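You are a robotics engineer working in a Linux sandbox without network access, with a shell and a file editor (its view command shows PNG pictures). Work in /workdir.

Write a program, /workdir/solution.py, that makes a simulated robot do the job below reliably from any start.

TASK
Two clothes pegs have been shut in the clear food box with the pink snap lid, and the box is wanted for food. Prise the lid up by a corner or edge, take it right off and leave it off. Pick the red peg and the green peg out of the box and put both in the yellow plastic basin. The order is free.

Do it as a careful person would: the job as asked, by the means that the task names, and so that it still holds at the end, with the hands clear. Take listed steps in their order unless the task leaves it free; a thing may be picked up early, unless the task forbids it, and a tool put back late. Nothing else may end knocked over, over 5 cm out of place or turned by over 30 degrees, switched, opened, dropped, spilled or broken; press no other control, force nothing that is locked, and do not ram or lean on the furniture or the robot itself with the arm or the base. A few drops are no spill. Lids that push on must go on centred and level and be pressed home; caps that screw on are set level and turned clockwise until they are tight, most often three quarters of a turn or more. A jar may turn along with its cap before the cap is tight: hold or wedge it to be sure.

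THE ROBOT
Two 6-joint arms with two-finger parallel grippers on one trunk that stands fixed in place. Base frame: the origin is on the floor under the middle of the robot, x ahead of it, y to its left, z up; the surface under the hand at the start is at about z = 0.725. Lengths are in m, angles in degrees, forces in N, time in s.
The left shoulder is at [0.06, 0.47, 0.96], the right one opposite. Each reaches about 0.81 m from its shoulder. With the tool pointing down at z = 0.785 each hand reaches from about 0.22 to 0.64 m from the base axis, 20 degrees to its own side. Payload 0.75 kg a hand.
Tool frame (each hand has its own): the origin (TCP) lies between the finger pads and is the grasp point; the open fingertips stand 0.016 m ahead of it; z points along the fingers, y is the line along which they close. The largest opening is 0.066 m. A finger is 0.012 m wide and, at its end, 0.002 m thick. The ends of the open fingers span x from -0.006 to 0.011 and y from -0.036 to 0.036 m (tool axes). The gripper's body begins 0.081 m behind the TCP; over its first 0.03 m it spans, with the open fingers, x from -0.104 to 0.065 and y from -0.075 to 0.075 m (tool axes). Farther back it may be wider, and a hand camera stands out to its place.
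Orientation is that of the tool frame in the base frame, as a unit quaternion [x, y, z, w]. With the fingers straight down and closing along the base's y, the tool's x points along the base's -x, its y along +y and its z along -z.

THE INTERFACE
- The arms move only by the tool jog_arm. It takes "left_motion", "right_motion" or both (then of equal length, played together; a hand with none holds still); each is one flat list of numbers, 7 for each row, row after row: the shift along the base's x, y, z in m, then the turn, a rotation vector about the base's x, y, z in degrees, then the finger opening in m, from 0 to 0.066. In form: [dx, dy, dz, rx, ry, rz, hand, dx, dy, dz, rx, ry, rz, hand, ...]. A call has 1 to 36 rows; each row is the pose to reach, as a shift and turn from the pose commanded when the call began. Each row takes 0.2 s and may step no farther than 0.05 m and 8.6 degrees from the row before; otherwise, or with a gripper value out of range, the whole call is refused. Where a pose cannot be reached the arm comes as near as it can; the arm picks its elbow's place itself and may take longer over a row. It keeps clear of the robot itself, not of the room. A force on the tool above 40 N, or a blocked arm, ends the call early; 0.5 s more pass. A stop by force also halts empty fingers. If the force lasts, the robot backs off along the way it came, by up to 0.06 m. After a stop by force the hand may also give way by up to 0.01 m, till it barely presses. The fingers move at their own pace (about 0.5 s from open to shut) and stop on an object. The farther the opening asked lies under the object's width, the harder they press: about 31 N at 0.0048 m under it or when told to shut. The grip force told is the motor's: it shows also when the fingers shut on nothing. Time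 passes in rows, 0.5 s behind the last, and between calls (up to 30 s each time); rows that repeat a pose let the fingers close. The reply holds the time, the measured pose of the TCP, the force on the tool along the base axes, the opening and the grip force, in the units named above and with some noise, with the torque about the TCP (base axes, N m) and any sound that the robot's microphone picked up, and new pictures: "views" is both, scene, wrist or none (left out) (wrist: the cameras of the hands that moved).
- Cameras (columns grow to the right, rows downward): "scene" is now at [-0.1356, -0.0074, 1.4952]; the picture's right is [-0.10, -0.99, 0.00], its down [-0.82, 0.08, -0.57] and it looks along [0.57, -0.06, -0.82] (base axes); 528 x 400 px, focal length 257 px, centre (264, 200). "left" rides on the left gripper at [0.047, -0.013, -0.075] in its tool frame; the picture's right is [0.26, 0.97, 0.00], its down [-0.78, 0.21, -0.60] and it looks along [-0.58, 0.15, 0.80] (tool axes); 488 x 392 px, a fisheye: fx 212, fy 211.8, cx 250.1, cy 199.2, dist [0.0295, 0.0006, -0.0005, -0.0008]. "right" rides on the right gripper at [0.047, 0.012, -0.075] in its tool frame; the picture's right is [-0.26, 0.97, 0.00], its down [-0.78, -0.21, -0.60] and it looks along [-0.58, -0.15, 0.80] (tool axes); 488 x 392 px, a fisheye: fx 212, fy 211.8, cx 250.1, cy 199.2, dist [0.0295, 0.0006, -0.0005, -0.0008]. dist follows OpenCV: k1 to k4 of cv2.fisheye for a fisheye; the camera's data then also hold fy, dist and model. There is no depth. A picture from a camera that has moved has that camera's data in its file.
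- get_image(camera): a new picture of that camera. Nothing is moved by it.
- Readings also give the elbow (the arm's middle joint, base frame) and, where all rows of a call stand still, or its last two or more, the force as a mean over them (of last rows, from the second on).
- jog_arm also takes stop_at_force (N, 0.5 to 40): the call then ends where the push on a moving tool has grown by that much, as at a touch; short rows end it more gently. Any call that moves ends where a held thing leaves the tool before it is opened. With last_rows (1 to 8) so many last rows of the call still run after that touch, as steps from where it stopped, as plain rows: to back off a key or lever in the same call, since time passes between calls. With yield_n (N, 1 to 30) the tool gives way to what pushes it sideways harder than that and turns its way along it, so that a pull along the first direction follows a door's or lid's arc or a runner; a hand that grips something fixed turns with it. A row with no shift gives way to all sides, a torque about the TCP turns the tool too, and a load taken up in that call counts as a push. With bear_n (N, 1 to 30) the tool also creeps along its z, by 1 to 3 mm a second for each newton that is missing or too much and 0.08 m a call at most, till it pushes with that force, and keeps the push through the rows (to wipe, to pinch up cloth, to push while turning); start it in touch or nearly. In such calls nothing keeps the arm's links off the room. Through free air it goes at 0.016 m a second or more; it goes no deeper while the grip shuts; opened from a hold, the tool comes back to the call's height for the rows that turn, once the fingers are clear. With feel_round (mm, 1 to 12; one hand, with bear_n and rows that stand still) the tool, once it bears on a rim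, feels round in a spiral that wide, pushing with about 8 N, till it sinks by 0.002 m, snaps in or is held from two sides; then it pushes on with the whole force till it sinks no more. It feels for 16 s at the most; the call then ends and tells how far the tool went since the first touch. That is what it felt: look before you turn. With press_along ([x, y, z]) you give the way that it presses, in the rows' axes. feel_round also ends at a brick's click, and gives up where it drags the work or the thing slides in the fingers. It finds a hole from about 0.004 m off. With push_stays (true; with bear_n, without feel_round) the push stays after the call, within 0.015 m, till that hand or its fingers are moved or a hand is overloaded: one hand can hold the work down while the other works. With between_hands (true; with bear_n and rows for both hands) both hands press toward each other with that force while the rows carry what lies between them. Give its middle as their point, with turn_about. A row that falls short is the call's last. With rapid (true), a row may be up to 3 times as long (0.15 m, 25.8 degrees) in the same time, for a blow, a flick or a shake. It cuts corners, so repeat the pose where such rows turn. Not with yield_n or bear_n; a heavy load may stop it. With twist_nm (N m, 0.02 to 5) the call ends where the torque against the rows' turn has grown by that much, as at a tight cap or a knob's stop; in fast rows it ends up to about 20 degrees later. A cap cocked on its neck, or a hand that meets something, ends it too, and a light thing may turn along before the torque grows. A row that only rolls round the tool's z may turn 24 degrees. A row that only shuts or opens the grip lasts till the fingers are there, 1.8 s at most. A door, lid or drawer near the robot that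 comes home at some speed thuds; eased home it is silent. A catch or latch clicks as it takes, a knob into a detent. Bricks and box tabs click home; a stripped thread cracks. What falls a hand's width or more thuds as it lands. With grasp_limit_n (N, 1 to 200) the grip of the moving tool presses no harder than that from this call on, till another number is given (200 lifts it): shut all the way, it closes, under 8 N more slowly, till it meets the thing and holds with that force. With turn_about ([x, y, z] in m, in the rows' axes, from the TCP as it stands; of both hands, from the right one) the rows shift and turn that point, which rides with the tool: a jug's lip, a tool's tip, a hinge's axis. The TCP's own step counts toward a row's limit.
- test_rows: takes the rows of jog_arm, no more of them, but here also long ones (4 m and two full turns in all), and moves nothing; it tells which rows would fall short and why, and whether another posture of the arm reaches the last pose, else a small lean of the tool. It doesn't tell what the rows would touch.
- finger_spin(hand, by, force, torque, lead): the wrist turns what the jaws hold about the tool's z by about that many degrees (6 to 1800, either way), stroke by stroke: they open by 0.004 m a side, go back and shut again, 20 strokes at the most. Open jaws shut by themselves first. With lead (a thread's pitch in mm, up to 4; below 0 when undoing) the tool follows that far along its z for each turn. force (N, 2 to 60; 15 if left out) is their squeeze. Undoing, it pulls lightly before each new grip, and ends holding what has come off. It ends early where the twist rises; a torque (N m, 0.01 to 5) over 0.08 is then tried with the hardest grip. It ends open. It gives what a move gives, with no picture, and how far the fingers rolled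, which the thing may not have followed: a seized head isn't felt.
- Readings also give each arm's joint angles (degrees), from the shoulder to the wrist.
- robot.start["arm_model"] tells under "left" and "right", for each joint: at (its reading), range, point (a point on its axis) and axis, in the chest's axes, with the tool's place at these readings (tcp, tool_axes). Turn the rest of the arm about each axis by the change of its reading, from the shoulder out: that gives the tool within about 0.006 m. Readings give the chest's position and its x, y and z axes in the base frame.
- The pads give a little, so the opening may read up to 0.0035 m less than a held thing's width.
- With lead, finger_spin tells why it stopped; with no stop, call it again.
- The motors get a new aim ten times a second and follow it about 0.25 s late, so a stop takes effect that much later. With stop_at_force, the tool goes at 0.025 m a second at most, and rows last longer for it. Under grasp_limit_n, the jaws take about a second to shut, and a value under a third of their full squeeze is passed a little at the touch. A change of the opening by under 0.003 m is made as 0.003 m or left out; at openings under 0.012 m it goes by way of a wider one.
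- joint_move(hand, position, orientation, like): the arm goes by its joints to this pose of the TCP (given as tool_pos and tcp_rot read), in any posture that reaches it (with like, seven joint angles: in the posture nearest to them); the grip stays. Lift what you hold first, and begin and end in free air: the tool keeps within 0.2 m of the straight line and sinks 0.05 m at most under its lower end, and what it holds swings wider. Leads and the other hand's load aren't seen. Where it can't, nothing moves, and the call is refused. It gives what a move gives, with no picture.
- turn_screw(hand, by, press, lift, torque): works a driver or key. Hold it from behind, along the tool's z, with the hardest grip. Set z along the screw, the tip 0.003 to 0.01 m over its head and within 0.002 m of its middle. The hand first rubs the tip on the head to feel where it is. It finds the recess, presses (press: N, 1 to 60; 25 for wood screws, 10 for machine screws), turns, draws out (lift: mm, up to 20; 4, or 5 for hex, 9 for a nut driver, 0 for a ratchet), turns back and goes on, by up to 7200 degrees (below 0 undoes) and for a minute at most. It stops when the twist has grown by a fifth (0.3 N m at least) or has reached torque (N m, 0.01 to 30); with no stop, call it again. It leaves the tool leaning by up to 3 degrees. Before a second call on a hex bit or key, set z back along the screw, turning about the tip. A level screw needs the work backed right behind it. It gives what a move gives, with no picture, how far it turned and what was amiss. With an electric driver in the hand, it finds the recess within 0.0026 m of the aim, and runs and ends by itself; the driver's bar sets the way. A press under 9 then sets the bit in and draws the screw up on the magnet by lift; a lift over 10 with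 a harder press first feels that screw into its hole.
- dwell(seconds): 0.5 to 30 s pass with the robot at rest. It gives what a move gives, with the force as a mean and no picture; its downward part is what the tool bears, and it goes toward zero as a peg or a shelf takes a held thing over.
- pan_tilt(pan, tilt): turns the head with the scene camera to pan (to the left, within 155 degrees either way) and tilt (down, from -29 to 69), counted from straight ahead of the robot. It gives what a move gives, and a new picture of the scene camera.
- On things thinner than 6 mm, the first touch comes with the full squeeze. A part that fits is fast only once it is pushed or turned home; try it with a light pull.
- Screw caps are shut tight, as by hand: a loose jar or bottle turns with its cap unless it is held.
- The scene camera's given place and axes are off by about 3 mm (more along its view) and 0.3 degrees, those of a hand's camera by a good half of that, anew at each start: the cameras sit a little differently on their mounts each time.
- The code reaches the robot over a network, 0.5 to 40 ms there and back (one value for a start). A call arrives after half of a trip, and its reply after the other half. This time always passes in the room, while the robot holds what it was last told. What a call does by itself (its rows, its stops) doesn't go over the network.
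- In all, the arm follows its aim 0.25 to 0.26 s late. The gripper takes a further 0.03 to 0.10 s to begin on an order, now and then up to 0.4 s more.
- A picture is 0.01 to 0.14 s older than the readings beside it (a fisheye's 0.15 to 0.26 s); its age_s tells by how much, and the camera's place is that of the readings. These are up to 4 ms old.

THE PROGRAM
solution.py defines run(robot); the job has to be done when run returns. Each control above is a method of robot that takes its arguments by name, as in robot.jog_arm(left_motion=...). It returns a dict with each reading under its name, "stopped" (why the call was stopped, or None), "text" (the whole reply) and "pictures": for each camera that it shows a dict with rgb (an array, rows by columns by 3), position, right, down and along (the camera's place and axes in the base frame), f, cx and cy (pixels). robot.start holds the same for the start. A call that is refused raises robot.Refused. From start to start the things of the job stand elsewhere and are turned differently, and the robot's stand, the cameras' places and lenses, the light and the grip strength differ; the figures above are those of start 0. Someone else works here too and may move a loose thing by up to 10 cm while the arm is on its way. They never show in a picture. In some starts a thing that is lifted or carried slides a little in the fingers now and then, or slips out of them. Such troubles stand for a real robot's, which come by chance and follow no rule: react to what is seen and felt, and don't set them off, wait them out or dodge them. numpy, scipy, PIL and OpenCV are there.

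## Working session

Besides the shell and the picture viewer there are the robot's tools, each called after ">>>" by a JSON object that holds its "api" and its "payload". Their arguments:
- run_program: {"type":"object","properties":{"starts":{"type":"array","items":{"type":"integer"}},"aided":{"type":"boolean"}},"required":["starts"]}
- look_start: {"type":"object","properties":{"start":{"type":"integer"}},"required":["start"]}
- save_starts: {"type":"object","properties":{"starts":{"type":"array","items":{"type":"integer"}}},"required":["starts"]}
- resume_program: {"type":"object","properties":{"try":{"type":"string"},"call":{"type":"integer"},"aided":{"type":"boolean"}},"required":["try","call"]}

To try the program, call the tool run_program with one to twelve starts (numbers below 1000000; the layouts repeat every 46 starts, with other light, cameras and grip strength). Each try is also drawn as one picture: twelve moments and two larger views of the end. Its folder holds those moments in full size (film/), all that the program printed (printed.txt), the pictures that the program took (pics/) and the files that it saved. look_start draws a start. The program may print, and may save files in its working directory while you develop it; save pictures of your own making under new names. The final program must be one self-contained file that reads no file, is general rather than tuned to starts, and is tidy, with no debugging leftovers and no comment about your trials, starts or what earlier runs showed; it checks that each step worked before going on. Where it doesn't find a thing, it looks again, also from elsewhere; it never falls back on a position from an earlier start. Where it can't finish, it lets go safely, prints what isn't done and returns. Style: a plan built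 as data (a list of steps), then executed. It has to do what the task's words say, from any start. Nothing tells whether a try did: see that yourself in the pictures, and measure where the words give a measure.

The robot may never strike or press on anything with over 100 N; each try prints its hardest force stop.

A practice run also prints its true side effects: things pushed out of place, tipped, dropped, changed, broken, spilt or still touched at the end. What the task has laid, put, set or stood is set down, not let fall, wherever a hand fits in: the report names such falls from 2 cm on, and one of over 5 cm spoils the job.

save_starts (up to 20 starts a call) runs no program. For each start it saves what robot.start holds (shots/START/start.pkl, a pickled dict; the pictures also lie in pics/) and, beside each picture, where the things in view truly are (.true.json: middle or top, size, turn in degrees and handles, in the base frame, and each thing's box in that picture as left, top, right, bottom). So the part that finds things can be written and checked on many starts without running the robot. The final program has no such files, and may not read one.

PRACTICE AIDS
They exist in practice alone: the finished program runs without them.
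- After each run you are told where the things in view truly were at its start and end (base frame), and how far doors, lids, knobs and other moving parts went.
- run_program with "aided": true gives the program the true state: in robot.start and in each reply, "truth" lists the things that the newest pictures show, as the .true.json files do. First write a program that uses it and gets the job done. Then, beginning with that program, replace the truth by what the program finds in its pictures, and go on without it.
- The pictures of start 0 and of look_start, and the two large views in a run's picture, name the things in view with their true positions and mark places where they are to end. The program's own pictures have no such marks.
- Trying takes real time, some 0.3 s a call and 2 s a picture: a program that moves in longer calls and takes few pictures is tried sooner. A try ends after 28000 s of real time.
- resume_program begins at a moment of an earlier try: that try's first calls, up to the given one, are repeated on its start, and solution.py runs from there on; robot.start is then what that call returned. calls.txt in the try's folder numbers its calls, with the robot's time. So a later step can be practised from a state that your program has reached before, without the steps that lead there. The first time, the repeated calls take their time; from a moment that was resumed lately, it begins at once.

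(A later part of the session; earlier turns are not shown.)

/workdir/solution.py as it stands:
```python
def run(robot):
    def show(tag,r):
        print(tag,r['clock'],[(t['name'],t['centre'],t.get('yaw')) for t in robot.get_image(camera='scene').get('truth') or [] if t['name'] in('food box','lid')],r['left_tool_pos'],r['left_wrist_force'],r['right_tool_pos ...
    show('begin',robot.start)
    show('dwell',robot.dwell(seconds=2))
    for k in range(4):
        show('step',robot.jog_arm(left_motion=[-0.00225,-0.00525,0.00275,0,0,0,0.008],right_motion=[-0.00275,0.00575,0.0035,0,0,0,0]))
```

```bash
cd /workdir && ls dev && wc -l dev/main.py dev/wrap.py && sed -n 1,420p dev/main.py
```

```text
cam.py
col.py
e1.py
e10.py
e11.py
e12.py
e13.py
e2.py
e3.py
e4.py
e5.py
e6.py
e7.py
e8.py
e9.py
fing.py
kin0.py
last.sh
lib0.py
m0.png
m1.png
m2.png
m3.png
main.py
mk.sh
mk2.sh
mont.py
o.png
o2.png
ov.py
pr.sh
show.py
summ.py
t1.py
t10.py
t11.py
t12.py
t13.py
t14.py
t15.py
t2.py
t3.py
t4.py
t5.py
t6.py
t7.py
t8.py
t9.py
tips.py
tri.py
vis0.py
wrap.py
x0.py
  956 dev/main.py
   31 dev/wrap.py
  987 total
"""Prise the lid off the food box and put the two clothes pegs in the basin.

The head camera tells roughly where things are.  Each contact is then aimed
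with the camera of the hand that makes it, by fitting the outline of a model
of the thing, so that the errors of that arm's readings cancel out.
Lengths are in metres, angles in degrees, forces in newtons.
"""

from collections import namedtuple

import cv2
import numpy as np
from scipy.ndimage import distance_transform_edt, map_coordinates
from scipy.optimize import least_squares
from scipy.spatial.transform import Rotation


class Setback(Exception):
    """A step did not work out; it may be tried again."""


# ------------------------------------------------------------------ geometry

UP = np.array([0.0, 0.0, 1.0])
LEVEL = np.eye(3)


def unit(vector):
    return np.asarray(vector, float) / np.linalg.norm(vector)


def turn(rotvec):
    return Rotation.from_rotvec(np.radians(rotvec)).as_matrix()


def rotvec_of(rotation):
    return np.degrees(Rotation.from_matrix(rotation).as_rotvec())


def bearing(vector):
    return np.degrees(np.arctan2(vector[1], vector[0]))


def elevation(vector):
    return np.degrees(np.arctan2(vector[2], np.hypot(vector[0], vector[1])))


def apart(a, b):
    """Distance on the table plane."""
    return np.hypot(a[0] - b[0], a[1] - b[1])


def frame(z, near_x):
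    z = unit(z)
    x = unit(near_x - z * (near_x @ z))
    return np.c_[x, np.cross(z, x), z]


def aim(heading, pitch, roll=0):
    """Tool orientation with the fingers `pitch` below the horizon; at roll 0 the camera is under them."""
    return turn(heading * UP) @ turn([0, 90 + pitch, 0]) @ turn(roll * UP)


class Pose(namedtuple("Pose", "position rotation")):
    def at(self, points):
        """Points of this frame in the base frame."""
        return self.position + np.asarray(points) @ self.rotation.T

    def local(self, points):
        return (np.asarray(points) - self.position) @ self.rotation

    @property
    def heading(self):
        return bearing(self.rotation[:, 0])

    def levelled(self):
        return Pose(self.position, turn(self.heading * UP))


# -------------------------------------------------------------------- things

TABLE_Z = 0.725
BOX_FLOOR_Z = TABLE_Z + 0.039
LID_Z = TABLE_Z + 0.091
BASIN_DEPTH = 0.047
BASIN_RIM_Z = TABLE_Z + 0.051
PEG_HEIGHT = 0.010


def ring(half_x, half_y, z, power=2):
    """A superellipse: a circle, or with a higher power a rounded rectangle."""
    angles = np.linspace(0, 2 * np.pi, 48, endpoint=False)
    c, s = np.cos(angles), np.sin(angles)
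    radius = (np.abs(c) ** power + np.abs(s) ** power) ** (-1 / power)
    return np.c_[half_x * radius * c, half_y * radius * s, np.full(len(c), z)]


def prism(corners, height):
    return np.array([(x, y, z) for x, y in corners for z in (-height / 2, height / 2)])


# A shape is a union of convex bodies.  `tint` picks its pixels from log(R/G) and log(B/G),
# `contrast` weighs R, G and B so that it stands out, and `headings` are the ways its
# x axis may lie against the long axis of its silhouette.
Shape = namedtuple("Shape", "name bodies tint contrast headings")

LID = Shape(
    "lid",
    [np.vstack([ring(0.0568, 0.0789, -0.0047, 5), ring(0.0573, 0.0794, 0.0034, 5),
                ring(0.0566, 0.0787, 0.0046, 5)])],
    lambda red, blue: (red > 0.1) & (red + blue > 0.25) & (blue > 0.17 * red),
    (1, -2, 1), (-90,))
BASIN = Shape(
    "basin",
    [np.vstack([ring(0.07, 0.07, -0.001), ring(0.07, 0.07, -0.004), ring(0.044, 0.044, -0.05)])],
    lambda red, blue: (blue < -0.55) & (red > 0) & (red < 0.08 - 0.28 * blue),
    (0.5, 0.5, -1), (0,))
PEG_BODIES = [  # the nose points along x
    prism([(0.031, 0.0043), (0.031, -0.0043), (-0.002, -0.0066), (-0.002, 0.0066)], PEG_HEIGHT),
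    prism([(-0.031, 0.0112), (-0.031, 0.0078), (-0.002, 0), (0.002, 0), (0, 0.0065)], PEG_HEIGHT),
    prism([(-0.031, -0.0112), (-0.031, -0.0078), (-0.002, 0), (0.002, 0), (0, -0.0065)], PEG_HEIGHT)]
PEGS = {
    "red": Shape("red peg", PEG_BODIES,
                 lambda red, blue: (red > 0.58) & (blue < 0.15 * red) & (blue > -0.5 * red),
                 (1, -1.3, 0.3), (0, 180)),
    "green": Shape("green peg", PEG_BODIES,
                   lambda red, blue: (red < -0.2) & (blue < 0.4 * red),
                   (-1, 1, 0), (0, 180))}


# -------------------------------------------------------------------- vision

# Corners of one finger in the tool frame, with its pad at y = 0.
FINGER = np.array([
    (0.0085, 0, 0.016), (-0.001, 0, 0.016), (0.0085, 0.002, 0.016), (0.022, 0, -0.04),
    (-0.015, 0, -0.06), (0.028, 0, -0.058), (0.022, 0.018, -0.035), (-0.015, 0.018, -0.035),
    (0.028, 0.03, -0.058), (0.028, 0.03, -0.045)])


def disc(radius):
    return cv2.getStructuringElement(cv2.MORPH_ELLIPSE, (2 * radius + 1, 2 * radius + 1))


def white_balance(rgb):
    """Channel gains that make the bright surfaces of a picture grey."""
    pixels = rgb.reshape(-1, 3).astype(float) + 1
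    bright = pixels[pixels[:, 1] >= np.percentile(pixels[:, 1], 70)]
    return np.median(bright[:, 1:2] / bright, axis=0)


class Picture:
    def __init__(self, data, gains):
        self.origin = np.array(data["position"])
        self.axes = np.c_[data["right"], data["down"], data["along"]]
        self.focal = np.array([data["f"], data.get("fy", data["f"])])
        self.centre = np.array([data["cx"], data["cy"]]) - 0.5
        self.fisheye = [*data["dist"][::-1], 1] if data.get("model") == "fisheye" else None
        self.rgb = (data["rgb"] * gains).astype(np.float32)
        smooth = cv2.GaussianBlur(self.rgb, (0, 0), 0.8) + 5
        self.red, self.blue = (np.log(smooth[..., k] / smooth[..., 1]) for k in (0, 2))
        self.brightness = smooth.max(axis=2)
        rows, columns = np.indices(self.red.shape)
        self.hidden = np.ones(self.red.shape, bool)
        self.hidden[4:-4, 4:-4] = False
        if self.fisheye:
            self.hidden |= np.hypot(columns - self.centre[0], rows - self.centre[1]) > 238

    def project(self, points):
        local = (np.atleast_2d(points) - self.origin) @ self.axes
        off_axis = np.hypot(local[:, 0], local[:, 1]) + 1e-12
        angle = np.arctan2(off_axis, local[:, 2])
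        radius = angle * np.polyval(self.fisheye, angle ** 2) if self.fisheye else np.tan(angle)
        return self.centre + self.focal * local[:, :2] * (radius / off_axis)[:, None]

    def rays(self, pixels):
        flat = (np.atleast_2d(pixels) - self.centre) / self.focal
        radius = np.hypot(flat[:, 0], flat[:, 1]) + 1e-12
        angle = np.arctan(radius)
        for _ in range(8 if self.fisheye else 0):
            angle = radius / np.polyval(self.fisheye, angle ** 2)
        return np.c_[flat * (np.sin(angle) / radius)[:, None], np.cos(angle)] @ self.axes.T

    def on_level(self, pixels, z):
        """Where the rays of these pixels come down to the height z."""
        rays = self.rays(pixels)
        return self.origin + rays * ((z - self.origin[2]) / np.minimum(rays[:, 2], -0.05))[:, None]

    def silhouette(self, bodies):
        mask = np.zeros(self.red.shape, np.uint8)
        for points in bodies:
            cv2.fillConvexPoly(mask, cv2.convexHull(self.project(points).round().astype(np.int32)), 1)
        return mask

    def hide_fingers(self, tool, opening):
        blend = np.linspace(0, 1, 6)[:, None, None, None]
        finger = (FINGER[:, None] * blend + FINGER[None] * (1 - blend)).reshape(-1, 3) + [0, opening / 2, 0]
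        mask = self.silhouette([tool.at(finger * [1, side, 1]) for side in (-1, 1)])
        self.hidden |= cv2.dilate(mask, disc(5)) > 0

    def blobs(self, shape, least=6):
        """Connected patches of the shape's colour, as masks, the largest first."""
        mask = (shape.tint(self.red, self.blue) & (self.brightness > 35)).astype(np.uint8)
        count, labels = cv2.connectedComponents(cv2.morphologyEx(mask, cv2.MORPH_CLOSE, disc(2)))
        sizes = np.bincount(labels[mask > 0], minlength=count)
        return [labels == k for k in np.argsort(-sizes)[:8] if k and sizes[k] >= least]

    def outline(self, shape, blob):
        """Points on the free edge of a blob, to a fraction of a pixel."""
        contours = cv2.findContours(blob.astype(np.uint8), cv2.RETR_EXTERNAL, cv2.CHAIN_APPROX_NONE)[0]
        contour = max(contours, key=len)[:, 0]
        tangent = np.roll(contour, -3, axis=0) - np.roll(contour, 3, axis=0)
        normal = tangent[:, ::-1] * [-1, 1] / (np.linalg.norm(tangent, axis=1, keepdims=True) + 1e-9)
        offsets = np.arange(-3.5, 3.6, 0.25)
        probes = contour[:, None] + normal[:, None] * offsets[None, :, None]
        profile = map_coordinates(self.rgb @ np.float32(shape.contrast), [probes[..., 1], probes[..., 0]],
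                                  order=1, mode="nearest")
        inner, outer = profile[:, :10].mean(axis=1), profile[:, -5:].mean(axis=1)
        share = np.clip((profile - outer[:, None]) / np.maximum(inner - outer, 1)[:, None], 0, 1)
        edge = contour + normal * (offsets[0] + 0.25 * (share.sum(axis=1) - 0.5))[:, None]
        return edge[(inner - outer > 15) & ~self.hidden[contour[:, 1], contour[:, 0]]]


def angle_outside(origin, rays, body):
    """How far each ray passes outside a convex body, in radians (negative inside)."""
    corners = body - origin
    corners /= np.linalg.norm(corners, axis=1, keepdims=True)
    view = frame(corners.mean(axis=0), np.array([0.3, 0.5, 0.8]))
    flat = corners @ view
    hull = corners[cv2.convexHull(np.float32(1000 * flat[:, :2] / flat[:, 2:]), returnPoints=False)[:, 0]]
    normals = np.cross(hull, np.roll(hull, -1, axis=0))
    normals /= np.linalg.norm(normals, axis=1, keepdims=True) + 1e-12
    return (rays @ (normals * -np.sign(normals @ view[:, 2])[:, None]).T).max(axis=1)


def fit_outline(picture, shape, edge, guess, spread):
    """The pose near `guess` (by `spread`: millimetres and degrees) whose outline follows `edge`."""
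    rays = picture.rays(edge)

    def posed(change):
        return Pose(guess.position + change[:3] / 1000, turn(change[3:]) @ guess.rotation)

    def misfit(change, tolerance):
        pose = posed(change)
        gaps = np.min([angle_outside(picture.origin, rays, pose.at(body)) for body in shape.bodies], axis=0)
        gaps = (gaps * picture.focal[0] + 0.3) / tolerance
        return np.r_[0.5 * tolerance * np.sign(gaps) * np.sqrt(np.log1p(gaps ** 2)), change / spread]

    change = np.zeros(6)
    for tolerance in (20, 4, 1):
        change = least_squares(misfit, change, args=(tolerance,), max_nfev=20, ftol=1e-4).x
    return posed(change)


def blob_poses(picture, shape, blob, z):
    """Level poses at the height z that lie along a blob."""
    points = picture.on_level(np.argwhere(blob)[:, ::-1], z)
    middle = points.mean(axis=0)
    long_axis = np.linalg.eigh(np.cov((points - middle)[:, :2].T))[1][:, 1]
    heading = bearing(long_axis) % 180
    return [Pose(middle, turn((heading + offset) * UP)) for offset in shape.headings]


def find(picture, shape, guess, spread, within):
    """The pose of the shape if the picture shows it within that distance of the guess, else None."""
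    best, best_match = None, 0.6
    shown = ~picture.hidden
    expected = picture.silhouette([guess.at(body) for body in shape.bodies]) > 0
    blobs = picture.blobs(shape, least=max(6, (expected & shown).sum() // 12))
    for blob in blobs[:4]:
        edge = picture.outline(shape, blob)
        if len(edge) < 20:
            continue
        guesses = [guess] if (blob & expected).any() else []
        guesses += [pose for pose in blob_poses(picture, shape, blob, guess.position[2])
                    if apart(pose.position, guess.position) < within]
        for start in guesses:
            pose = fit_outline(picture, shape, edge, start, np.array(spread, float))
            model = picture.silhouette([pose.at(body) for body in shape.bodies]) > 0
            seen = blob | (model & np.any(blobs, axis=0))
            match = (model & seen & shown).sum() / max(((model | seen) & shown).sum(), 1)
            if match > best_match and np.linalg.norm(pose.position - guess.position) < within:
                best, best_match = pose, match
            if best_match > 0.9:
                return best
    return best


class TableMap:
    """How far each place within the arms' reach is from anything that is not bare table."""

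    CELL = 0.005

    def __init__(self, picture, beside):
        xs, ys = np.arange(0.15, 0.9, self.CELL), np.arange(-0.7, 1.0, self.CELL)
        self.corner = np.array([xs[0], ys[0]])
        self.points = np.stack(np.broadcast_arrays(xs[:, None], ys[None], TABLE_Z), axis=-1)
        pixels = picture.project(self.points.reshape(-1, 3)).T[::-1]
        look = np.stack([map_coordinates(layer, pixels, order=1, cval=9).reshape(len(xs), len(ys))
                         for layer in (picture.red, picture.blue, np.log(picture.brightness))], axis=-1)
        distance = np.linalg.norm(self.points[..., :2] - beside[:2], axis=-1)
        around = (distance > 0.17) & (distance < 0.26) & (self.points[..., 0] > beside[0] - 0.1)
        odd = look - np.median(look[around], axis=0)
        bare = (np.abs(odd[..., :2]) < [0.07, 0.1]).all(axis=-1) & (odd[..., 2] > -0.3) & (odd[..., 2] < 0.5)
        labels = cv2.connectedComponents(cv2.morphologyEx(bare.astype(np.uint8), cv2.MORPH_OPEN, disc(1)))[1]
        table = bare & (np.bincount(labels[around], minlength=labels.max() + 1) > 30)[labels]
        self.room = distance_transform_edt(np.pad(table, 1))[1:-1, 1:-1] * self.CELL

    def room_at(self, points):
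        cells = (np.atleast_2d(points)[:, :2] - self.corner) / self.CELL
        return map_coordinates(self.room, cells.T, order=1)


# ---------------------------------------------------------------------- arms

TIP = np.array([0.003, 0.0, 0.016])  # midway between the fingertips, in the tool frame
CLEAR_Z = LID_Z + 0.13  # at this height a hand in any orientation clears the things of the job


class Chain:
    """Joint model of one arm: turret, shoulder, elbow and a roll-pitch-roll wrist."""

    JOINTS = [0, 1, 3, 4, 5, 6]
    STIFFNESS = np.array([170, 150, 170, 400, 400, 400])  # N m per radian

    def __init__(self, start, side):
        model = start["arm_model"][side]
        chest = Pose(np.array(start["chest position"]), np.array(start["chest axes"]).T)
        self.zero, self.limits = (np.array(model[key])[self.JOINTS] for key in ("at", "range"))
        self.points = chest.at(np.array(model["point"])[self.JOINTS])
        self.axes = [unit(chest.rotation @ model["axis"][k]) for k in self.JOINTS]
        self.tool = Pose(chest.at(model["tcp"]), turn(rotvec_of(chest.rotation @ np.array(model["tool_axes"]).T)))
        self.shoulder, elbow, wrist = self.points[[1, 2, 4]]
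        self.upper, self.fore = elbow - self.shoulder, wrist - elbow
        self.hand_length = np.linalg.norm(self.tool.position - wrist)

    def displacement(self, angles):
        moved = Pose(np.zeros(3), LEVEL)
        for angle, zero, point, axis in zip(angles, self.zero, self.points, self.axes):
            spin = turn((angle - zero) * axis)
            moved = Pose(moved.at(point - spin @ point), moved.rotation @ spin)
        return moved

    def pose(self, angles):
        moved = self.displacement(angles)
        return Pose(moved.at(self.tool.position), moved.rotation @ self.tool.rotation)

    def posture(self, tool):
        """Joint angles for a tool pose, or None if it lies near a limit or a singularity."""
        span = tool.at([0, 0, -self.hand_length]) - self.shoulder
        length, upper, fore = (np.linalg.norm(v) for v in (span, self.upper, self.fore))
        if not 0.15 < length < upper + fore - 0.012:
            return None
        lift, dip = (np.degrees(np.arccos((a * a + length * length - b * b) / (2 * a * length)))
                     for a, b in ((upper, fore), (fore, upper)))
        arm = self.zero[:3] + [(bearing(span) - bearing(self.upper + self.fore)) * self.axes[0][2],
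                               elevation(self.upper) - elevation(span) - lift,
                               lift + dip - elevation(self.upper) + elevation(self.fore)]
        straight, carried = self.pose([*arm, 0, 0, 0]).rotation, self.displacement(arm).rotation
        forearm = frame(straight[:, 2], carried @ self.axes[2])
        wrist = forearm.T @ tool.rotation @ straight.T @ forearm
        angles = np.r_[arm, np.degrees([
            np.arctan2(wrist[0, 2], -wrist[1, 2]) * np.sign(carried @ self.axes[3] @ forearm[:, 2]),
            np.arccos(np.clip(wrist[2, 2], -1, 1)),
            np.arctan2(wrist[2, 0], wrist[2, 1]) * np.sign(self.axes[5] @ self.tool.rotation[:, 2])])]
        margin = np.minimum(angles - self.limits[:, 0], self.limits[:, 1] - angles)
        return angles if (margin > [5, 2, 5, 8, 5, 15]).all() and angles[4] > 15 else None

    def lead(self, angles, force):
        """Shift and turn by which the command must lead the soft arm to push with its fingertips."""
        now = self.pose(angles)
        levers = np.array([self.pose(angles + nudge).at(TIP) - now.at(TIP) for nudge in 0.01 * np.eye(6)])
        led = self.pose(angles + np.degrees(levers @ force / np.radians(0.01) / self.STIFFNESS))
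        return led.position - now.position, rotvec_of(led.rotation @ now.rotation.T)


def tool_pose(point, rotation, tip=TIP):
    return Pose(np.asarray(point) - rotation @ tip, rotation)


def motion(shift, spin, opening, count, hold):
    shares = [k / count for k in range(1, count + 1)] + [1] * hold
    return [float(value) for share in shares for value in (*(share * shift), *(share * spin), opening)]


class Arm:
    def __init__(self, job, side):
        self.job, self.side = job, side
        self.chain = Chain(job.robot.start, side)
        self.opening = self.read("opening")
        self.load = None
        outward = np.sign(self.chain.shoulder[1])
        self.rest = self.chain.shoulder + [0.26, 0.1 * outward, 0.03]

    def read(self, name):
        return self.job.reply[f"{self.side}_{name}"]

    @property
    def tool(self):
        return Pose(np.array(self.read("tool_pos")), Rotation.from_quat(self.read("tcp_rot")).as_matrix())

    @property
    def tip(self):
        return self.tool.at(TIP)

    @property
    def angles(self):
        return np.array(self.read("joint angles"))[Chain.JOINTS]

    def can_reach(self, *tools):
        return all(self.chain.posture(tool) is not None for tool in tools)

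    def jog(self, shift=(0, 0, 0), spin=(0, 0, 0), pace=0.035, hold=0):
        shift, spin = np.array(shift, float), np.array(spin, float)
        count = int(min(33, 1 + max(np.linalg.norm(shift) / pace, np.linalg.norm(spin) / 7)))
        self.job.call("jog_arm", **{f"{self.side}_motion": motion(shift, spin, self.opening, count, hold)})

    def reach(self, tool, tries=1, near=0.0015, **style):
        """Command what is missing to the pose, again and again: the soft joints stop short of a command."""
        for _ in range(tries):
            self.jog(tool.position - self.tool.position, rotvec_of(tool.rotation @ self.tool.rotation.T), **style)
```

```bash
cd /workdir && sed -n 420,900p dev/main.py; cat dev/wrap.py dev/mk2.sh dev/show.py; ls; ls tries 2>/dev/null | head -50
```

```text
            self.jog(tool.position - self.tool.position, rotvec_of(tool.rotation @ self.tool.rotation.T), **style)
            if np.linalg.norm(tool.at(TIP) - self.tip) < near:
                break

    def slide(self, shift, **style):
        self.reach(Pose(self.tool.position + shift, self.tool.rotation), **style)

    def sink(self, tool, overrun=0.012):
        """Lower the hand over a pose until it touches down; tells how far above the pose it stopped."""
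        while self.tip[2] > tool.at(TIP)[2] - overrun:
            before = self.tip[2]
            self.reach(Pose(tool.position + (before - 0.005 - tool.at(TIP)[2]) * UP, tool.rotation))
            if before - self.tip[2] < 0.0015:
                break
        return self.tip[2] - tool.at(TIP)[2]

    def overhead(self, tool):
        """A pose at the clear height over this one, drawn in as far as the arm's length asks."""
        inward = unit((self.chain.shoulder - tool.position) * [1, 1, 0])
        raised = tool.position + max(0, CLEAR_Z - tool.position[2]) * UP
        poses = [Pose(raised + draw * inward, tool.rotation) for draw in np.arange(0, 0.13, 0.02)]
        return next((pose for pose in poses if self.can_reach(pose)), poses[0])

    def travel(self, tool):
        """Go to a pose in free air by way of the clear height."""
        if self.tool.position[2] < CLEAR_Z - 0.03:
            self.reach(self.overhead(self.tool))
        high = self.overhead(tool)
        posture = self.chain.posture(high)
        if posture is None:
            raise Setback(f"the {self.side} arm does not reach there")
        self.job.call("joint_move", hand=self.side, position=high.position.tolist(),
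                      orientation=Rotation.from_matrix(high.rotation).as_quat().tolist(),
                      like=np.insert(posture, 2, 0).tolist())
        self.reach(tool, tries=2, near=0.008)

    def park(self):
        if apart(self.tool.position, self.rest) > 0.05:
            self.travel(Pose(self.rest, aim(0, 90)))

    def grip(self, opening):
        self.opening = opening
        self.jog(hold=3)

    def holds(self, least, most):
        return self.opening == 0 and least < self.read("opening") < most

    def upright(self, point, headings, most_lean):
        """The most upright orientation with one of these headings in which the fingertips reach a point."""
        across = unit(np.cross(point - self.chain.shoulder, UP))
        for lean in range(0, most_lean + 1, 3):
            for heading in headings:
                rotation = turn(lean * across) @ aim(heading, 90)
                if self.can_reach(*(tool_pose(point + rise * UP - back * rotation[:, 2], rotation)
                                    for rise, back in ((-0.02, 0), (0.02, 0.1)))):
                    return rotation
        return None

    def look(self):
        self.jog(hold=1)
        picture = self.job.picture("get_image", self.side, camera=self.side)
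        picture.hide_fingers(self.tool, self.read("opening"))
        return picture


# ----------------------------------------------------------------------- job

HEAD_VIEWS = [(8, 52), (-20, 48), (30, 48), (0, 64)]  # pan and tilt
HEAD_SPREAD = (30, 30, 4, 3, 3, 15)  # how far off a guess may be, in millimetres and degrees
HAND_SPREAD = (30, 30, 30, 6, 6, 10)
CLOSE_SPREAD = (8, 8, 8, 2, 2, 4)
PEG_SPREAD = (30, 30, 30, 1.5, 1.5, 30)


class Job:
    """The robot, its last readings and what is known of the things."""

    def __init__(self, robot):
        self.robot, self.reply = robot, robot.start
        self.gains = {name: white_balance(data["rgb"]) for name, data in robot.start["pictures"].items()}
        self.arms = self.left, self.right = Arm(self, "left"), Arm(self, "right")
        self.sounds = []
        self.box = self.lid = self.basin = self.table = None
        self.lid_state = "shut"
        self.squeeze = 18
        self.nudged = 0
        self.pegs = {}

    def call(self, control, **arguments):
        try:
            self.reply = getattr(self.robot, control)(**arguments)
        except self.robot.Refused as refusal:
            raise Setback(f"{control} was refused: {refusal}") from None
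        self.sounds.append(str(self.reply.get("heard", "")))
        if self.reply["stopped"]:
            raise Setback(self.reply["stopped"])

    def heard(self, sound):
        return any(sound in heard for heard in self.sounds)

    def picture(self, control, name, **arguments):
        return Picture(getattr(self.robot, control)(**arguments)["pictures"][name], self.gains[name])

    def head_views(self):
        for arm in self.arms:
            arm.park()
        for pan, tilt in HEAD_VIEWS:
            yield self.picture("pan_tilt", "scene", pan=pan, tilt=tilt)


def survey(job):
    """Find the lid, the basin and the bare table with the head camera."""
    middle = np.array([0.5, 0.0, 0.0])
    lid = basin = None
    for picture in job.head_views():
        basin = basin or find(picture, BASIN, Pose(middle + BASIN_RIM_Z * UP, LEVEL), HEAD_SPREAD, 0.6)
        if lid is None and job.lid_state != "off":
            lid = find(picture, LID, Pose(middle + LID_Z * UP, LEVEL), HEAD_SPREAD, 0.6)
            job.box = job.lid = lid.levelled() if lid else job.box
        if basin and (lid or job.lid_state == "off"):
            job.basin, job.table = basin, TableMap(picture, job.box.position)
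            return
    raise Setback("the box and the basin are not both in sight")


# ------------------------------------------------------------------- the lid
# Places are given in the lid's frame, whose y axis runs along the box toward the left hand.

PRISE = aim(-64, 18, 225)  # the fingers part along the end wall, one of them up under the lid's rim
PRISE_TIP = np.array([0.0086, 0.0, 0.016])
PRISE_VIEW = (-0.01, 0.13, 0.07)
PRISE_PATH = [(0, 0.10, 0.005), (0, 0.09, -0.015), (0, 0.0755, -0.016)]
BLOCK_TIP = np.array([-0.001, 0.0, 0.016])
BLOCK_PATH = [(-0.02, -0.12, 0.09), (-0.01, -0.11, 0.035), (0, -0.09, -0.026), (0, -0.074, -0.027)]
PINCH = aim(-90, 10, 270)
PINCH_PATH = [(0, 0.10, 0.004), (0, 0.072, 0.004)]
LAY_PATH = [(0.06, 22), (0.04, 30), (0.022, 38), (0.012, 44)]  # height of the fingertips, pitch


def see_lid(arm, expected, spread, within):
    lid = find(arm.look(), LID, expected, spread, within)
    if lid is None:
        raise Setback(f"the {arm.side} hand does not see the lid where it was")
    return lid


def prise_pose(lid, place):
    return tool_pose(lid.at(place), lid.rotation @ PRISE, PRISE_TIP)


def block_rotation(arm, lid):
    """An orientation in which the shut hand can back the far end wall of the box, or None."""
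    radial = bearing(lid.at(BLOCK_PATH[-1]) - arm.chain.shoulder)
    for pitch in (40, 37, 34):
        for swing in (30, 20, 10, 0):
            rotation = aim(radial + swing, pitch)
            path = [*BLOCK_PATH, np.add(BLOCK_PATH[-1], (0, 0.004, 0))]
            if arm.can_reach(*(tool_pose(lid.at(place), rotation, BLOCK_TIP) for place in path)):
                return rotation
    return None


def touch_end_wall(arm, lid):
    """Bring the prising fingertips to the end wall just under the lid; tells where the lid then is."""
    for place in PRISE_PATH:
        lid = see_lid(arm, lid, HAND_SPREAD, 0.02)
        arm.reach(prise_pose(lid, place), tries=4, pace=0.012)
    return see_lid(arm, lid, HAND_SPREAD, 0.02)


def leave_end_wall(arm, lid):
    arm.slide(0.03 * lid.rotation[:, 1], tries=2, near=0.008)
    arm.reach(prise_pose(lid, PRISE_VIEW), tries=2, near=0.008)


def nudge_box(job):
    """Push the box toward the right hand if that cannot get to it."""
    left, along = job.left, job.lid.rotation[:, 1]
    for distance in np.arange(0, 0.15, 0.004):
        if block_rotation(job.right, Pose(job.lid.position - distance * along, job.lid.rotation)) is not None:
            break
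    else:
        raise Setback("the box is out of the right hand's reach")
    if distance == 0:
        return
    distance += 0.005
    job.nudged += distance
    left.opening = 0.008
    left.travel(prise_pose(job.lid, PRISE_VIEW))
    first = lid = touch_end_wall(left, see_lid(left, job.lid, HAND_SPREAD, 0.05))
    for _ in range(20):
        missing = distance - (first.position - lid.position) @ along
        if missing < 0.002:
            break
        steer = np.clip(0.001 * (lid.heading - first.heading), -0.015, 0.015)
        left.reach(prise_pose(lid, np.add(PRISE_PATH[-1], (steer, -min(missing, 0.012), 0))), tries=2, pace=0.004)
        lid = see_lid(left, lid, HAND_SPREAD, 0.03)
    leave_end_wall(left, lid)
    survey(job)


def prise_lid(job):
    """Clamp the box endwise between the hands and spread the left fingers under the lid's rim."""
    left, right = job.arms
    if job.lid_state != "shut":
        return
    nudge_box(job)
    block = block_rotation(right, job.lid)
    if block is None:
        raise Setback("the box is out of the right hand's reach")
    left.opening, right.opening = 0.008, 0
    left.travel(prise_pose(job.lid, PRISE_VIEW))
    right.travel(tool_pose(job.lid.at(BLOCK_PATH[0]), block, BLOCK_TIP))
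    lid, far_view = (see_lid(arm, job.lid, HAND_SPREAD, 0.05) for arm in job.arms)
    right.reach(tool_pose(far_view.at(BLOCK_PATH[1]), block, BLOCK_TIP), tries=2, near=0.005)
    far_view = see_lid(right, far_view, CLOSE_SPREAD, 0.02)
    for place in BLOCK_PATH[2:]:
        right.reach(tool_pose(far_view.at(place), block, BLOCK_TIP), tries=3, near=0.002, pace=0.015)
    lid = touch_end_wall(left, lid)

    push = job.squeeze * unit(lid.rotation[:, 1] * [1, 1, 0])
    leads = [arm.chain.lead(arm.angles, force) for arm, force in ((left, -push), (right, push))]

    def lead_both(sign):
        job.call("jog_arm", **{f"{arm.side}_motion": motion(sign * shift, sign * spin, arm.opening, 4, 0)
                               for arm, (shift, spin) in zip(job.arms, leads)})

    job.sounds.clear()
    lead_both(1)
    left.grip(0.04)
    lead_both(-1)
    right.slide(-0.02 * far_view.rotation[:, 1], tries=2, near=0.008)
    leave_end_wall(left, lid)
    right.park()
    if not job.heard("pop"):
        job.squeeze = min(job.squeeze + 4, 26)
        raise Setback("the lid did not pop")
    job.lid, job.lid_state = lid, "loose"


def lay_poses(place):
    """Tool poses that lay a lid, held by its end, down on the table at a level pose."""
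    return [tool_pose(place.at([0, 0.07, height]), place.rotation @ aim(-90, pitch, 270))
            for height, pitch in LAY_PATH]


def lid_place(job):
    """The nearest stretch of bare table that has room for the lid and the hand behind it."""
    footprint = np.vstack([ring(0.058, 0.08, 0, 5), [(0, y, 0) for y in np.arange(-0.06, 0.17, 0.02)]])
    places = [Pose(np.array([job.box.position[0] + x, job.box.position[1] + y, TABLE_Z]), turn(heading * UP))
              for x in np.arange(-0.14, 0.15, 0.02) for y in np.arange(0.16, 0.45, 0.02) for heading in (0, 25)]

    def cost(place):
        room = min(job.table.room_at(place.at(footprint)).min(), 0.03)
        return apart(place.position, job.box.position) + 0.002 * place.heading - 10 * room

    for place in sorted(places, key=cost):
        if job.left.can_reach(*lay_poses(place)):
            return place
    raise Setback("there is no place for the lid")


def lay_lid(job, place):
    """Set the lid's far end on the table, then ease the grip and tip the hand out from under it."""
    left = job.left
    first, *rest = lay_poses(place)
    left.reach(Pose(first.position + max(0.05, left.tip[2] - first.at(TIP)[2]) * UP, first.rotation), pace=0.025)
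    left.reach(first, tries=3, near=0.003, pace=0.012)
    left.grip(0.016)
    left.load = None
    for pose in rest:
        left.reach(pose, pace=0.006)
    left.grip(0.026)
    left.slide(0.03 * place.rotation[:, 1] + 0.006 * UP, pace=0.008)


def remove_lid(job):
    """Pinch the loosened lid by its end, lift it off and lay it on the table."""
    left = job.left
    prise_lid(job)
    if job.lid_state == "off":
        return
    view = prise_pose(job.lid, PRISE_VIEW)
    if np.linalg.norm(left.tip - view.at(TIP)) > 0.03:
        left.travel(view)
    lid = see_lid(left, job.lid, HAND_SPREAD, 0.05)
    job.box = lid.levelled()
    left.opening = 0.032
    job.sounds.clear()
    for spot, pace in zip(PINCH_PATH, (0.02, 0.006)):
        left.reach(tool_pose(lid.at(spot), lid.rotation @ PINCH), tries=4, near=0.002, pace=pace)
    left.grip(0)
    if job.heard("click") or not left.holds(0.004, 0.016):
        job.lid_state = "shut" if job.heard("click") else "loose"
        left.grip(0.032)
        raise Setback("the fingers did not get the loose lid")
    left.load = "lid"
    if job.nudged > 0.015:
        back, job.nudged = (job.nudged - 0.005) * job.box.rotation[:, 1], 0
        left.slide(back, tries=2, near=0.005, pace=0.006)
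        job.box = Pose(job.box.position + back, job.box.rotation)
    place = lid_place(job)
    left.slide(0.06 * UP, tries=2, near=0.01, pace=0.01)
    job.lid_state = "off"
    lay_lid(job, Pose(place.position + (lid.position[2] - LID_Z) * UP, place.rotation))


# ------------------------------------------------------------------ the pegs

PEG_OPENING = 0.024
EASY_LEAN, MOST_LEAN = 15, 39


def near_headings(heading):
    return [heading + change for change in (0, 30, -30, 60, -60, 90, -90)]


def hover(tool, height):
    return Pose(tool.at([0, 0, -height]), tool.rotation)


def peg_guess(job, colour):
    floor = job.box.position + (BOX_FLOOR_Z - LID_Z + PEG_HEIGHT / 2) * UP
    return job.pegs.get(colour, Pose(floor, job.box.rotation))


def search_peg(job, colour):
    """Look for a peg's colour with the head camera and note the patch nearest to where it last was."""
    last = peg_guess(job, colour).position
    for picture in job.head_views():
        found = [blob_poses(picture, PEGS[colour], blob, TABLE_Z + 0.025)[0]
                 for blob in picture.blobs(PEGS[colour], least=3)]
        found = [peg for peg in found if apart(peg.position, last) < 0.45]
        if found:
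            job.pegs[colour] = min(found, key=lambda peg: apart(peg.position, last))
            return
    raise Setback(f"the {colour} peg is not in sight")


def basin_floor(basin):
    return basin.at([0, 0, -BASIN_DEPTH])


def serves(arm, point):
    return arm.upright(point, near_headings(0), EASY_LEAN) is not None


def arm_for(job, peg):
    """An arm that gets to both peg and basin with ease, or else the one nearer to the peg."""
    arms = sorted(job.arms, key=lambda arm: apart(arm.chain.shoulder, peg.position))
    return next((arm for arm in arms if serves(arm, peg.position) and serves(arm, basin_floor(job.basin))), arms[0])


def grasp_pose(arm, peg, other):
    """Fingers across the peg between its spring and its nose, where they best clear the other peg."""
    def clearance(offset):
        if other is None:
            return 0
        fingers = peg.at([(offset + x, y, 0) for x in (-0.009, 0, 0.009) for y in (-0.014, 0.014)])
        limbs = other.at([(x, side * (0.005 - min(x, 0) / 5), 0)
                          for x in np.linspace(-0.031, 0.031, 21) for side in (-1, 1)])
        return min(0.008, min(apart(finger, limb) for finger in fingers for limb in limbs))

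    offset = max((0.006, 0.009, 0.012, 0.016), key=clearance)
    point = peg.levelled().at([offset, 0, -PEG_HEIGHT / 2])
    headings = sorted((peg.heading, peg.heading + 180), key=lambda h: -aim(h, 90)[:, 0] @ arm.tool.rotation[:, 0])
    rotation = arm.upright(point, headings, MOST_LEAN)
    if rotation is None:
        raise Setback(f"the {arm.side} hand does not reach the peg")
    return tool_pose(point, rotation)


def pick_peg(job, arm, colour):
    peg = peg_guess(job, colour)
    other_colour, = set(PEGS) - {colour}
    rotation = arm.upright(peg.position, near_headings((peg.heading + 90) % 180 - 90), MOST_LEAN)
    if rotation is None:
        raise Setback(f"the {arm.side} hand does not reach the peg")
    arm.opening = PEG_OPENING
    arm.travel(hover(tool_pose(peg.position, rotation), 0.11))
    other = None
    for height, within in ((0.08, 0.2), (0.028, 0.02), (0.016, 0.012)):
        picture = arm.look()
        peg = find(picture, PEGS[colour], peg, PEG_SPREAD, within)
        if peg is None:
            job.lost = colour
            raise Setback(f"the {arm.side} hand does not see the {colour} peg where it was")
        job.pegs[colour] = peg
        other = find(picture, PEGS[other_colour], other or peg, PEG_SPREAD, 0.07) or other
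        grasp = grasp_pose(arm, peg, other)
        arm.reach(hover(grasp, height), tries=2 if height > 0.05 else 5, near=0.0015, pace=0.015)
    if other:
        job.pegs[other_colour] = other
    short = arm.sink(grasp)
    arm.grip(0)
    if not arm.holds(0.004, 0.018):
        arm.grip(PEG_OPENING)
        raise Setback(f"the fingers did not get the {colour} peg")
    arm.load = colour
    floor = arm.tip[2]
    arm.reach(hover(arm.tool, 0.085), tries=2, near=0.01, pace=0.015)
    return floor


def release(arm, tool):
    """Lower what the hand holds until it touches down at about this pose, let go and draw back."""
    arm.reach(hover(tool, 0.022), tries=3, near=0.003, pace=0.015)
    arm.sink(tool, overrun=0.025)
    arm.grip(0.021)
    arm.load = None
    touched = arm.tip
    arm.reach(hover(arm.tool, 0.02), pace=0.008)
    arm.reach(hover(arm.tool, 0.09), tries=2, near=0.015)
    return Pose(touched + PEG_HEIGHT / 2 * UP, turn((bearing(-tool.rotation[:, 0])) * UP))


def carry(arm, point, height):
    """Take the held peg over a point at a safe height; returns the pose for setting it down there."""
    rotation = arm.upright(point, near_headings(bearing(-arm.tool.rotation[:, 0])), MOST_LEAN + 9)
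    if rotation is None:
        raise Setback(f"the {arm.side} hand does not reach the place for the peg")
    above = hover(tool_pose(point, rotation), height)
    safe = max(above.position[2], arm.tool.position[2], LID_Z + 0.04)
    if arm.tool.position[2] < safe - 0.02:
        arm.slide((safe - arm.tool.position[2]) * UP)
    arm.reach(Pose(np.r_[above.position[:2], safe], rotation), tries=2, near=0.01, pace=0.025)
    return tool_pose(point, rotation)


def put_on_table(job, arm):
    """Lay the held peg on bare table where both hands reach it."""
    points = job.table.points[::2, ::2].reshape(-1, 3)
    stretch = np.max([np.linalg.norm((points - other.chain.shoulder)[:, :2], axis=1) for other in job.arms], axis=0)
    crowding = np.maximum(0.06 - job.table.room_at(points), 0)
    crowding += np.maximum(0.2 - np.linalg.norm((points - job.box.position)[:, :2], axis=1), 0)
    spot = points[np.argmin(np.maximum(stretch, 0.56) + 0.05 * stretch + 5 * crowding)]
    colour = arm.load
    job.pegs[colour] = release(arm, carry(arm, spot + 0.01 * UP, 0.1))


def in_basin(peg, basin):
    return peg is not None and apart(peg.position, basin_floor(basin)) < 0.045


def put_in_basin(job, arm):
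    colour = arm.load
    basin = job.basin
    for _ in range(3):
        tool = carry(arm, basin_floor(basin), 0.14)
        aimed, basin = basin, find(arm.look(), BASIN, basin, HAND_SPREAD, 0.2)
        if basin is None:
            raise Setback(f"the {arm.side} hand does not see the basin")
        job.basin = basin
        if apart(aimed.position, basin.position) < 0.03:
            break
    side = 0.012 if colour == "green" else -0.012
    offset = side * tool.rotation[:, 1] * [1, 1, 0] - 0.008 * tool.rotation[:, 0] * [1, 1, 0]
    arm.reach(hover(tool_pose(basin_floor(basin) + offset, tool.rotation), 0.07), tries=2, near=0.005, pace=0.02)
    basin = find(arm.look(), BASIN, basin, CLOSE_SPREAD, 0.02)
    if basin is None:
        raise Setback("the basin is not where it was")
    job.pegs[colour] = release(arm, tool_pose(basin_floor(basin) + offset, tool.rotation))
    picture = arm.look()
    peg = find(picture, PEGS[colour], job.pegs[colour], PEG_SPREAD, 0.1)
    if not in_basin(peg, find(picture, BASIN, basin, HAND_SPREAD, 0.15) or basin):
        raise Setback(f"the {colour} peg is not seen in the basin")


def move_peg(job, colour):
    """Take a peg to the basin, handing it on by way of the table if one arm cannot do it all."""
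    for _ in range(3):
        arm = next((arm for arm in job.arms if arm.load == colour), None)
        if arm is None:
            arm = arm_for(job, peg_guess(job, colour))
            for idle in job.arms:
                if idle is not arm:
                    idle.park()
            pick_peg(job, arm, colour)
        nearest = min(job.arms, key=lambda arm: apart(arm.chain.shoulder, job.basin.position))
        if arm is nearest or serves(arm, basin_floor(job.basin)):
            put_in_basin(job, arm)


# ---- development logging
import pickle as _pickle, time as _time
np.set_printoptions(precision=3, suppress=True, linewidth=220)
_find, _call, _picture = find, Job.call, Job.picture
_state = dict(n=0, truth=None)
def _mm(v): return (np.asarray(v) * 1000).round().astype(int).tolist()
def find(picture, shape, guess, spread, within):
    t = _time.process_time(); pose = _find(picture, shape, guess, spread, within)
    _pickle.dump(dict(n=picture.n, shape=shape.name, guess=tuple(guess), spread=spread, within=within, pose=pose and tuple(pose)), open('finds.pkl', 'ab'))
    print(f"   FIND #{picture.n} {shape.name}", pose and (_mm(pose.position), rotvec_of(pose.rotation).round(1).tolist(), 'moved', _mm(pose.position - guess.position)), round(_time.process_time() - t, 1))
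    return pose
def _log_call(self, control, **a):
    try: _call(self, control, **a)
    finally:
        R = self.reply
        for side in ([a['hand']] if 'hand' in a else [k[:-7] for k in a if k.endswith('_motion')]):
            arm = self.left if side == 'left' else self.right
            m = a.get(side + '_motion')
            import inspect
            who = [f.function for f in inspect.stack()[2:7] if f.function not in ('jog', 'reach', 'carry_out', 'run', '<genexpr>')][:2]
            print(f"[{R['clock']}] {'<'.join(who)} {side[0]}", 'JM' if m is None else _mm(m[-7:-4]), '->', _mm(arm.tip), 'F', np.round(arm.read('wrist_force')).astype(int).tolist(), arm.read('opening'), 'q', arm.angles.round().astype(int).tolist() if m is None else '', R.get('heard') or '', R['stopped'] or '')
def _log_picture(self, control, name, **a):
    r = getattr(self.robot, control)(**a); p = Picture(r['pictures'][name], self.gains[name]); _state['n'] += 1; p.n = _state['n']
    side = name if name != 'scene' else 'left'
    _pickle.dump(dict(pic=r['pictures'][name], gains=self.gains[name], name=name, read={k: v for k, v in self.reply.items() if k not in ('pictures', 'text')}, truth=r.get('truth')), open(f'p{p.n:02d}.pkl', 'wb'))
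    T = r.get('truth') or []
    print(f"  PIC #{p.n} {name}", ' | '.join(f"{t['name'].split()[-1]} {_mm(t['centre'])} {t.get('yaw'):.0f} {t.get('tilt')}" for t in T if t['name'] in ('lid', 'food box', 'plastic basin', 'clothes peg')))
    return p
Job.call, Job.picture = _log_call, _log_picture
cd /workdir; cat dev/main.py dev/wrap.py > solution.py
import sys,numpy as np
from PIL import Image,ImageDraw
# usage: show.py out scale cols file[:l,t,r,b] ...
out,S,cols=sys.argv[1],float(sys.argv[2]),int(sys.argv[3]); ims=[]
import pickle
for a in sys.argv[4:]:
    f,*c=a.split(':')
    im=Image.fromarray(pickle.load(open(f,'rb'))['pic']['rgb']) if f.endswith('.pkl') else Image.open(f).convert('RGB')
    if c: im=im.crop([int(v) for v in c[0].split(',')])
    im=im.resize((int(im.width*S),int(im.height*S)),Image.BICUBIC)
    ImageDraw.Draw(im).text((3,3),'/'.join(f.split('/')[-3:]),fill=(0,255,0))
    ims.append(im)
w=max(i.width for i in ims);h=max(i.height for i in ims)
M=Image.new('RGB',(w*cols,h*((len(ims)+cols-1)//cols)))
for k,i in enumerate(ims): M.paste(i,(k%cols*w,k//cols*h))
M.save(out)
dev
pics
runs
shots
solution.py
start0
```

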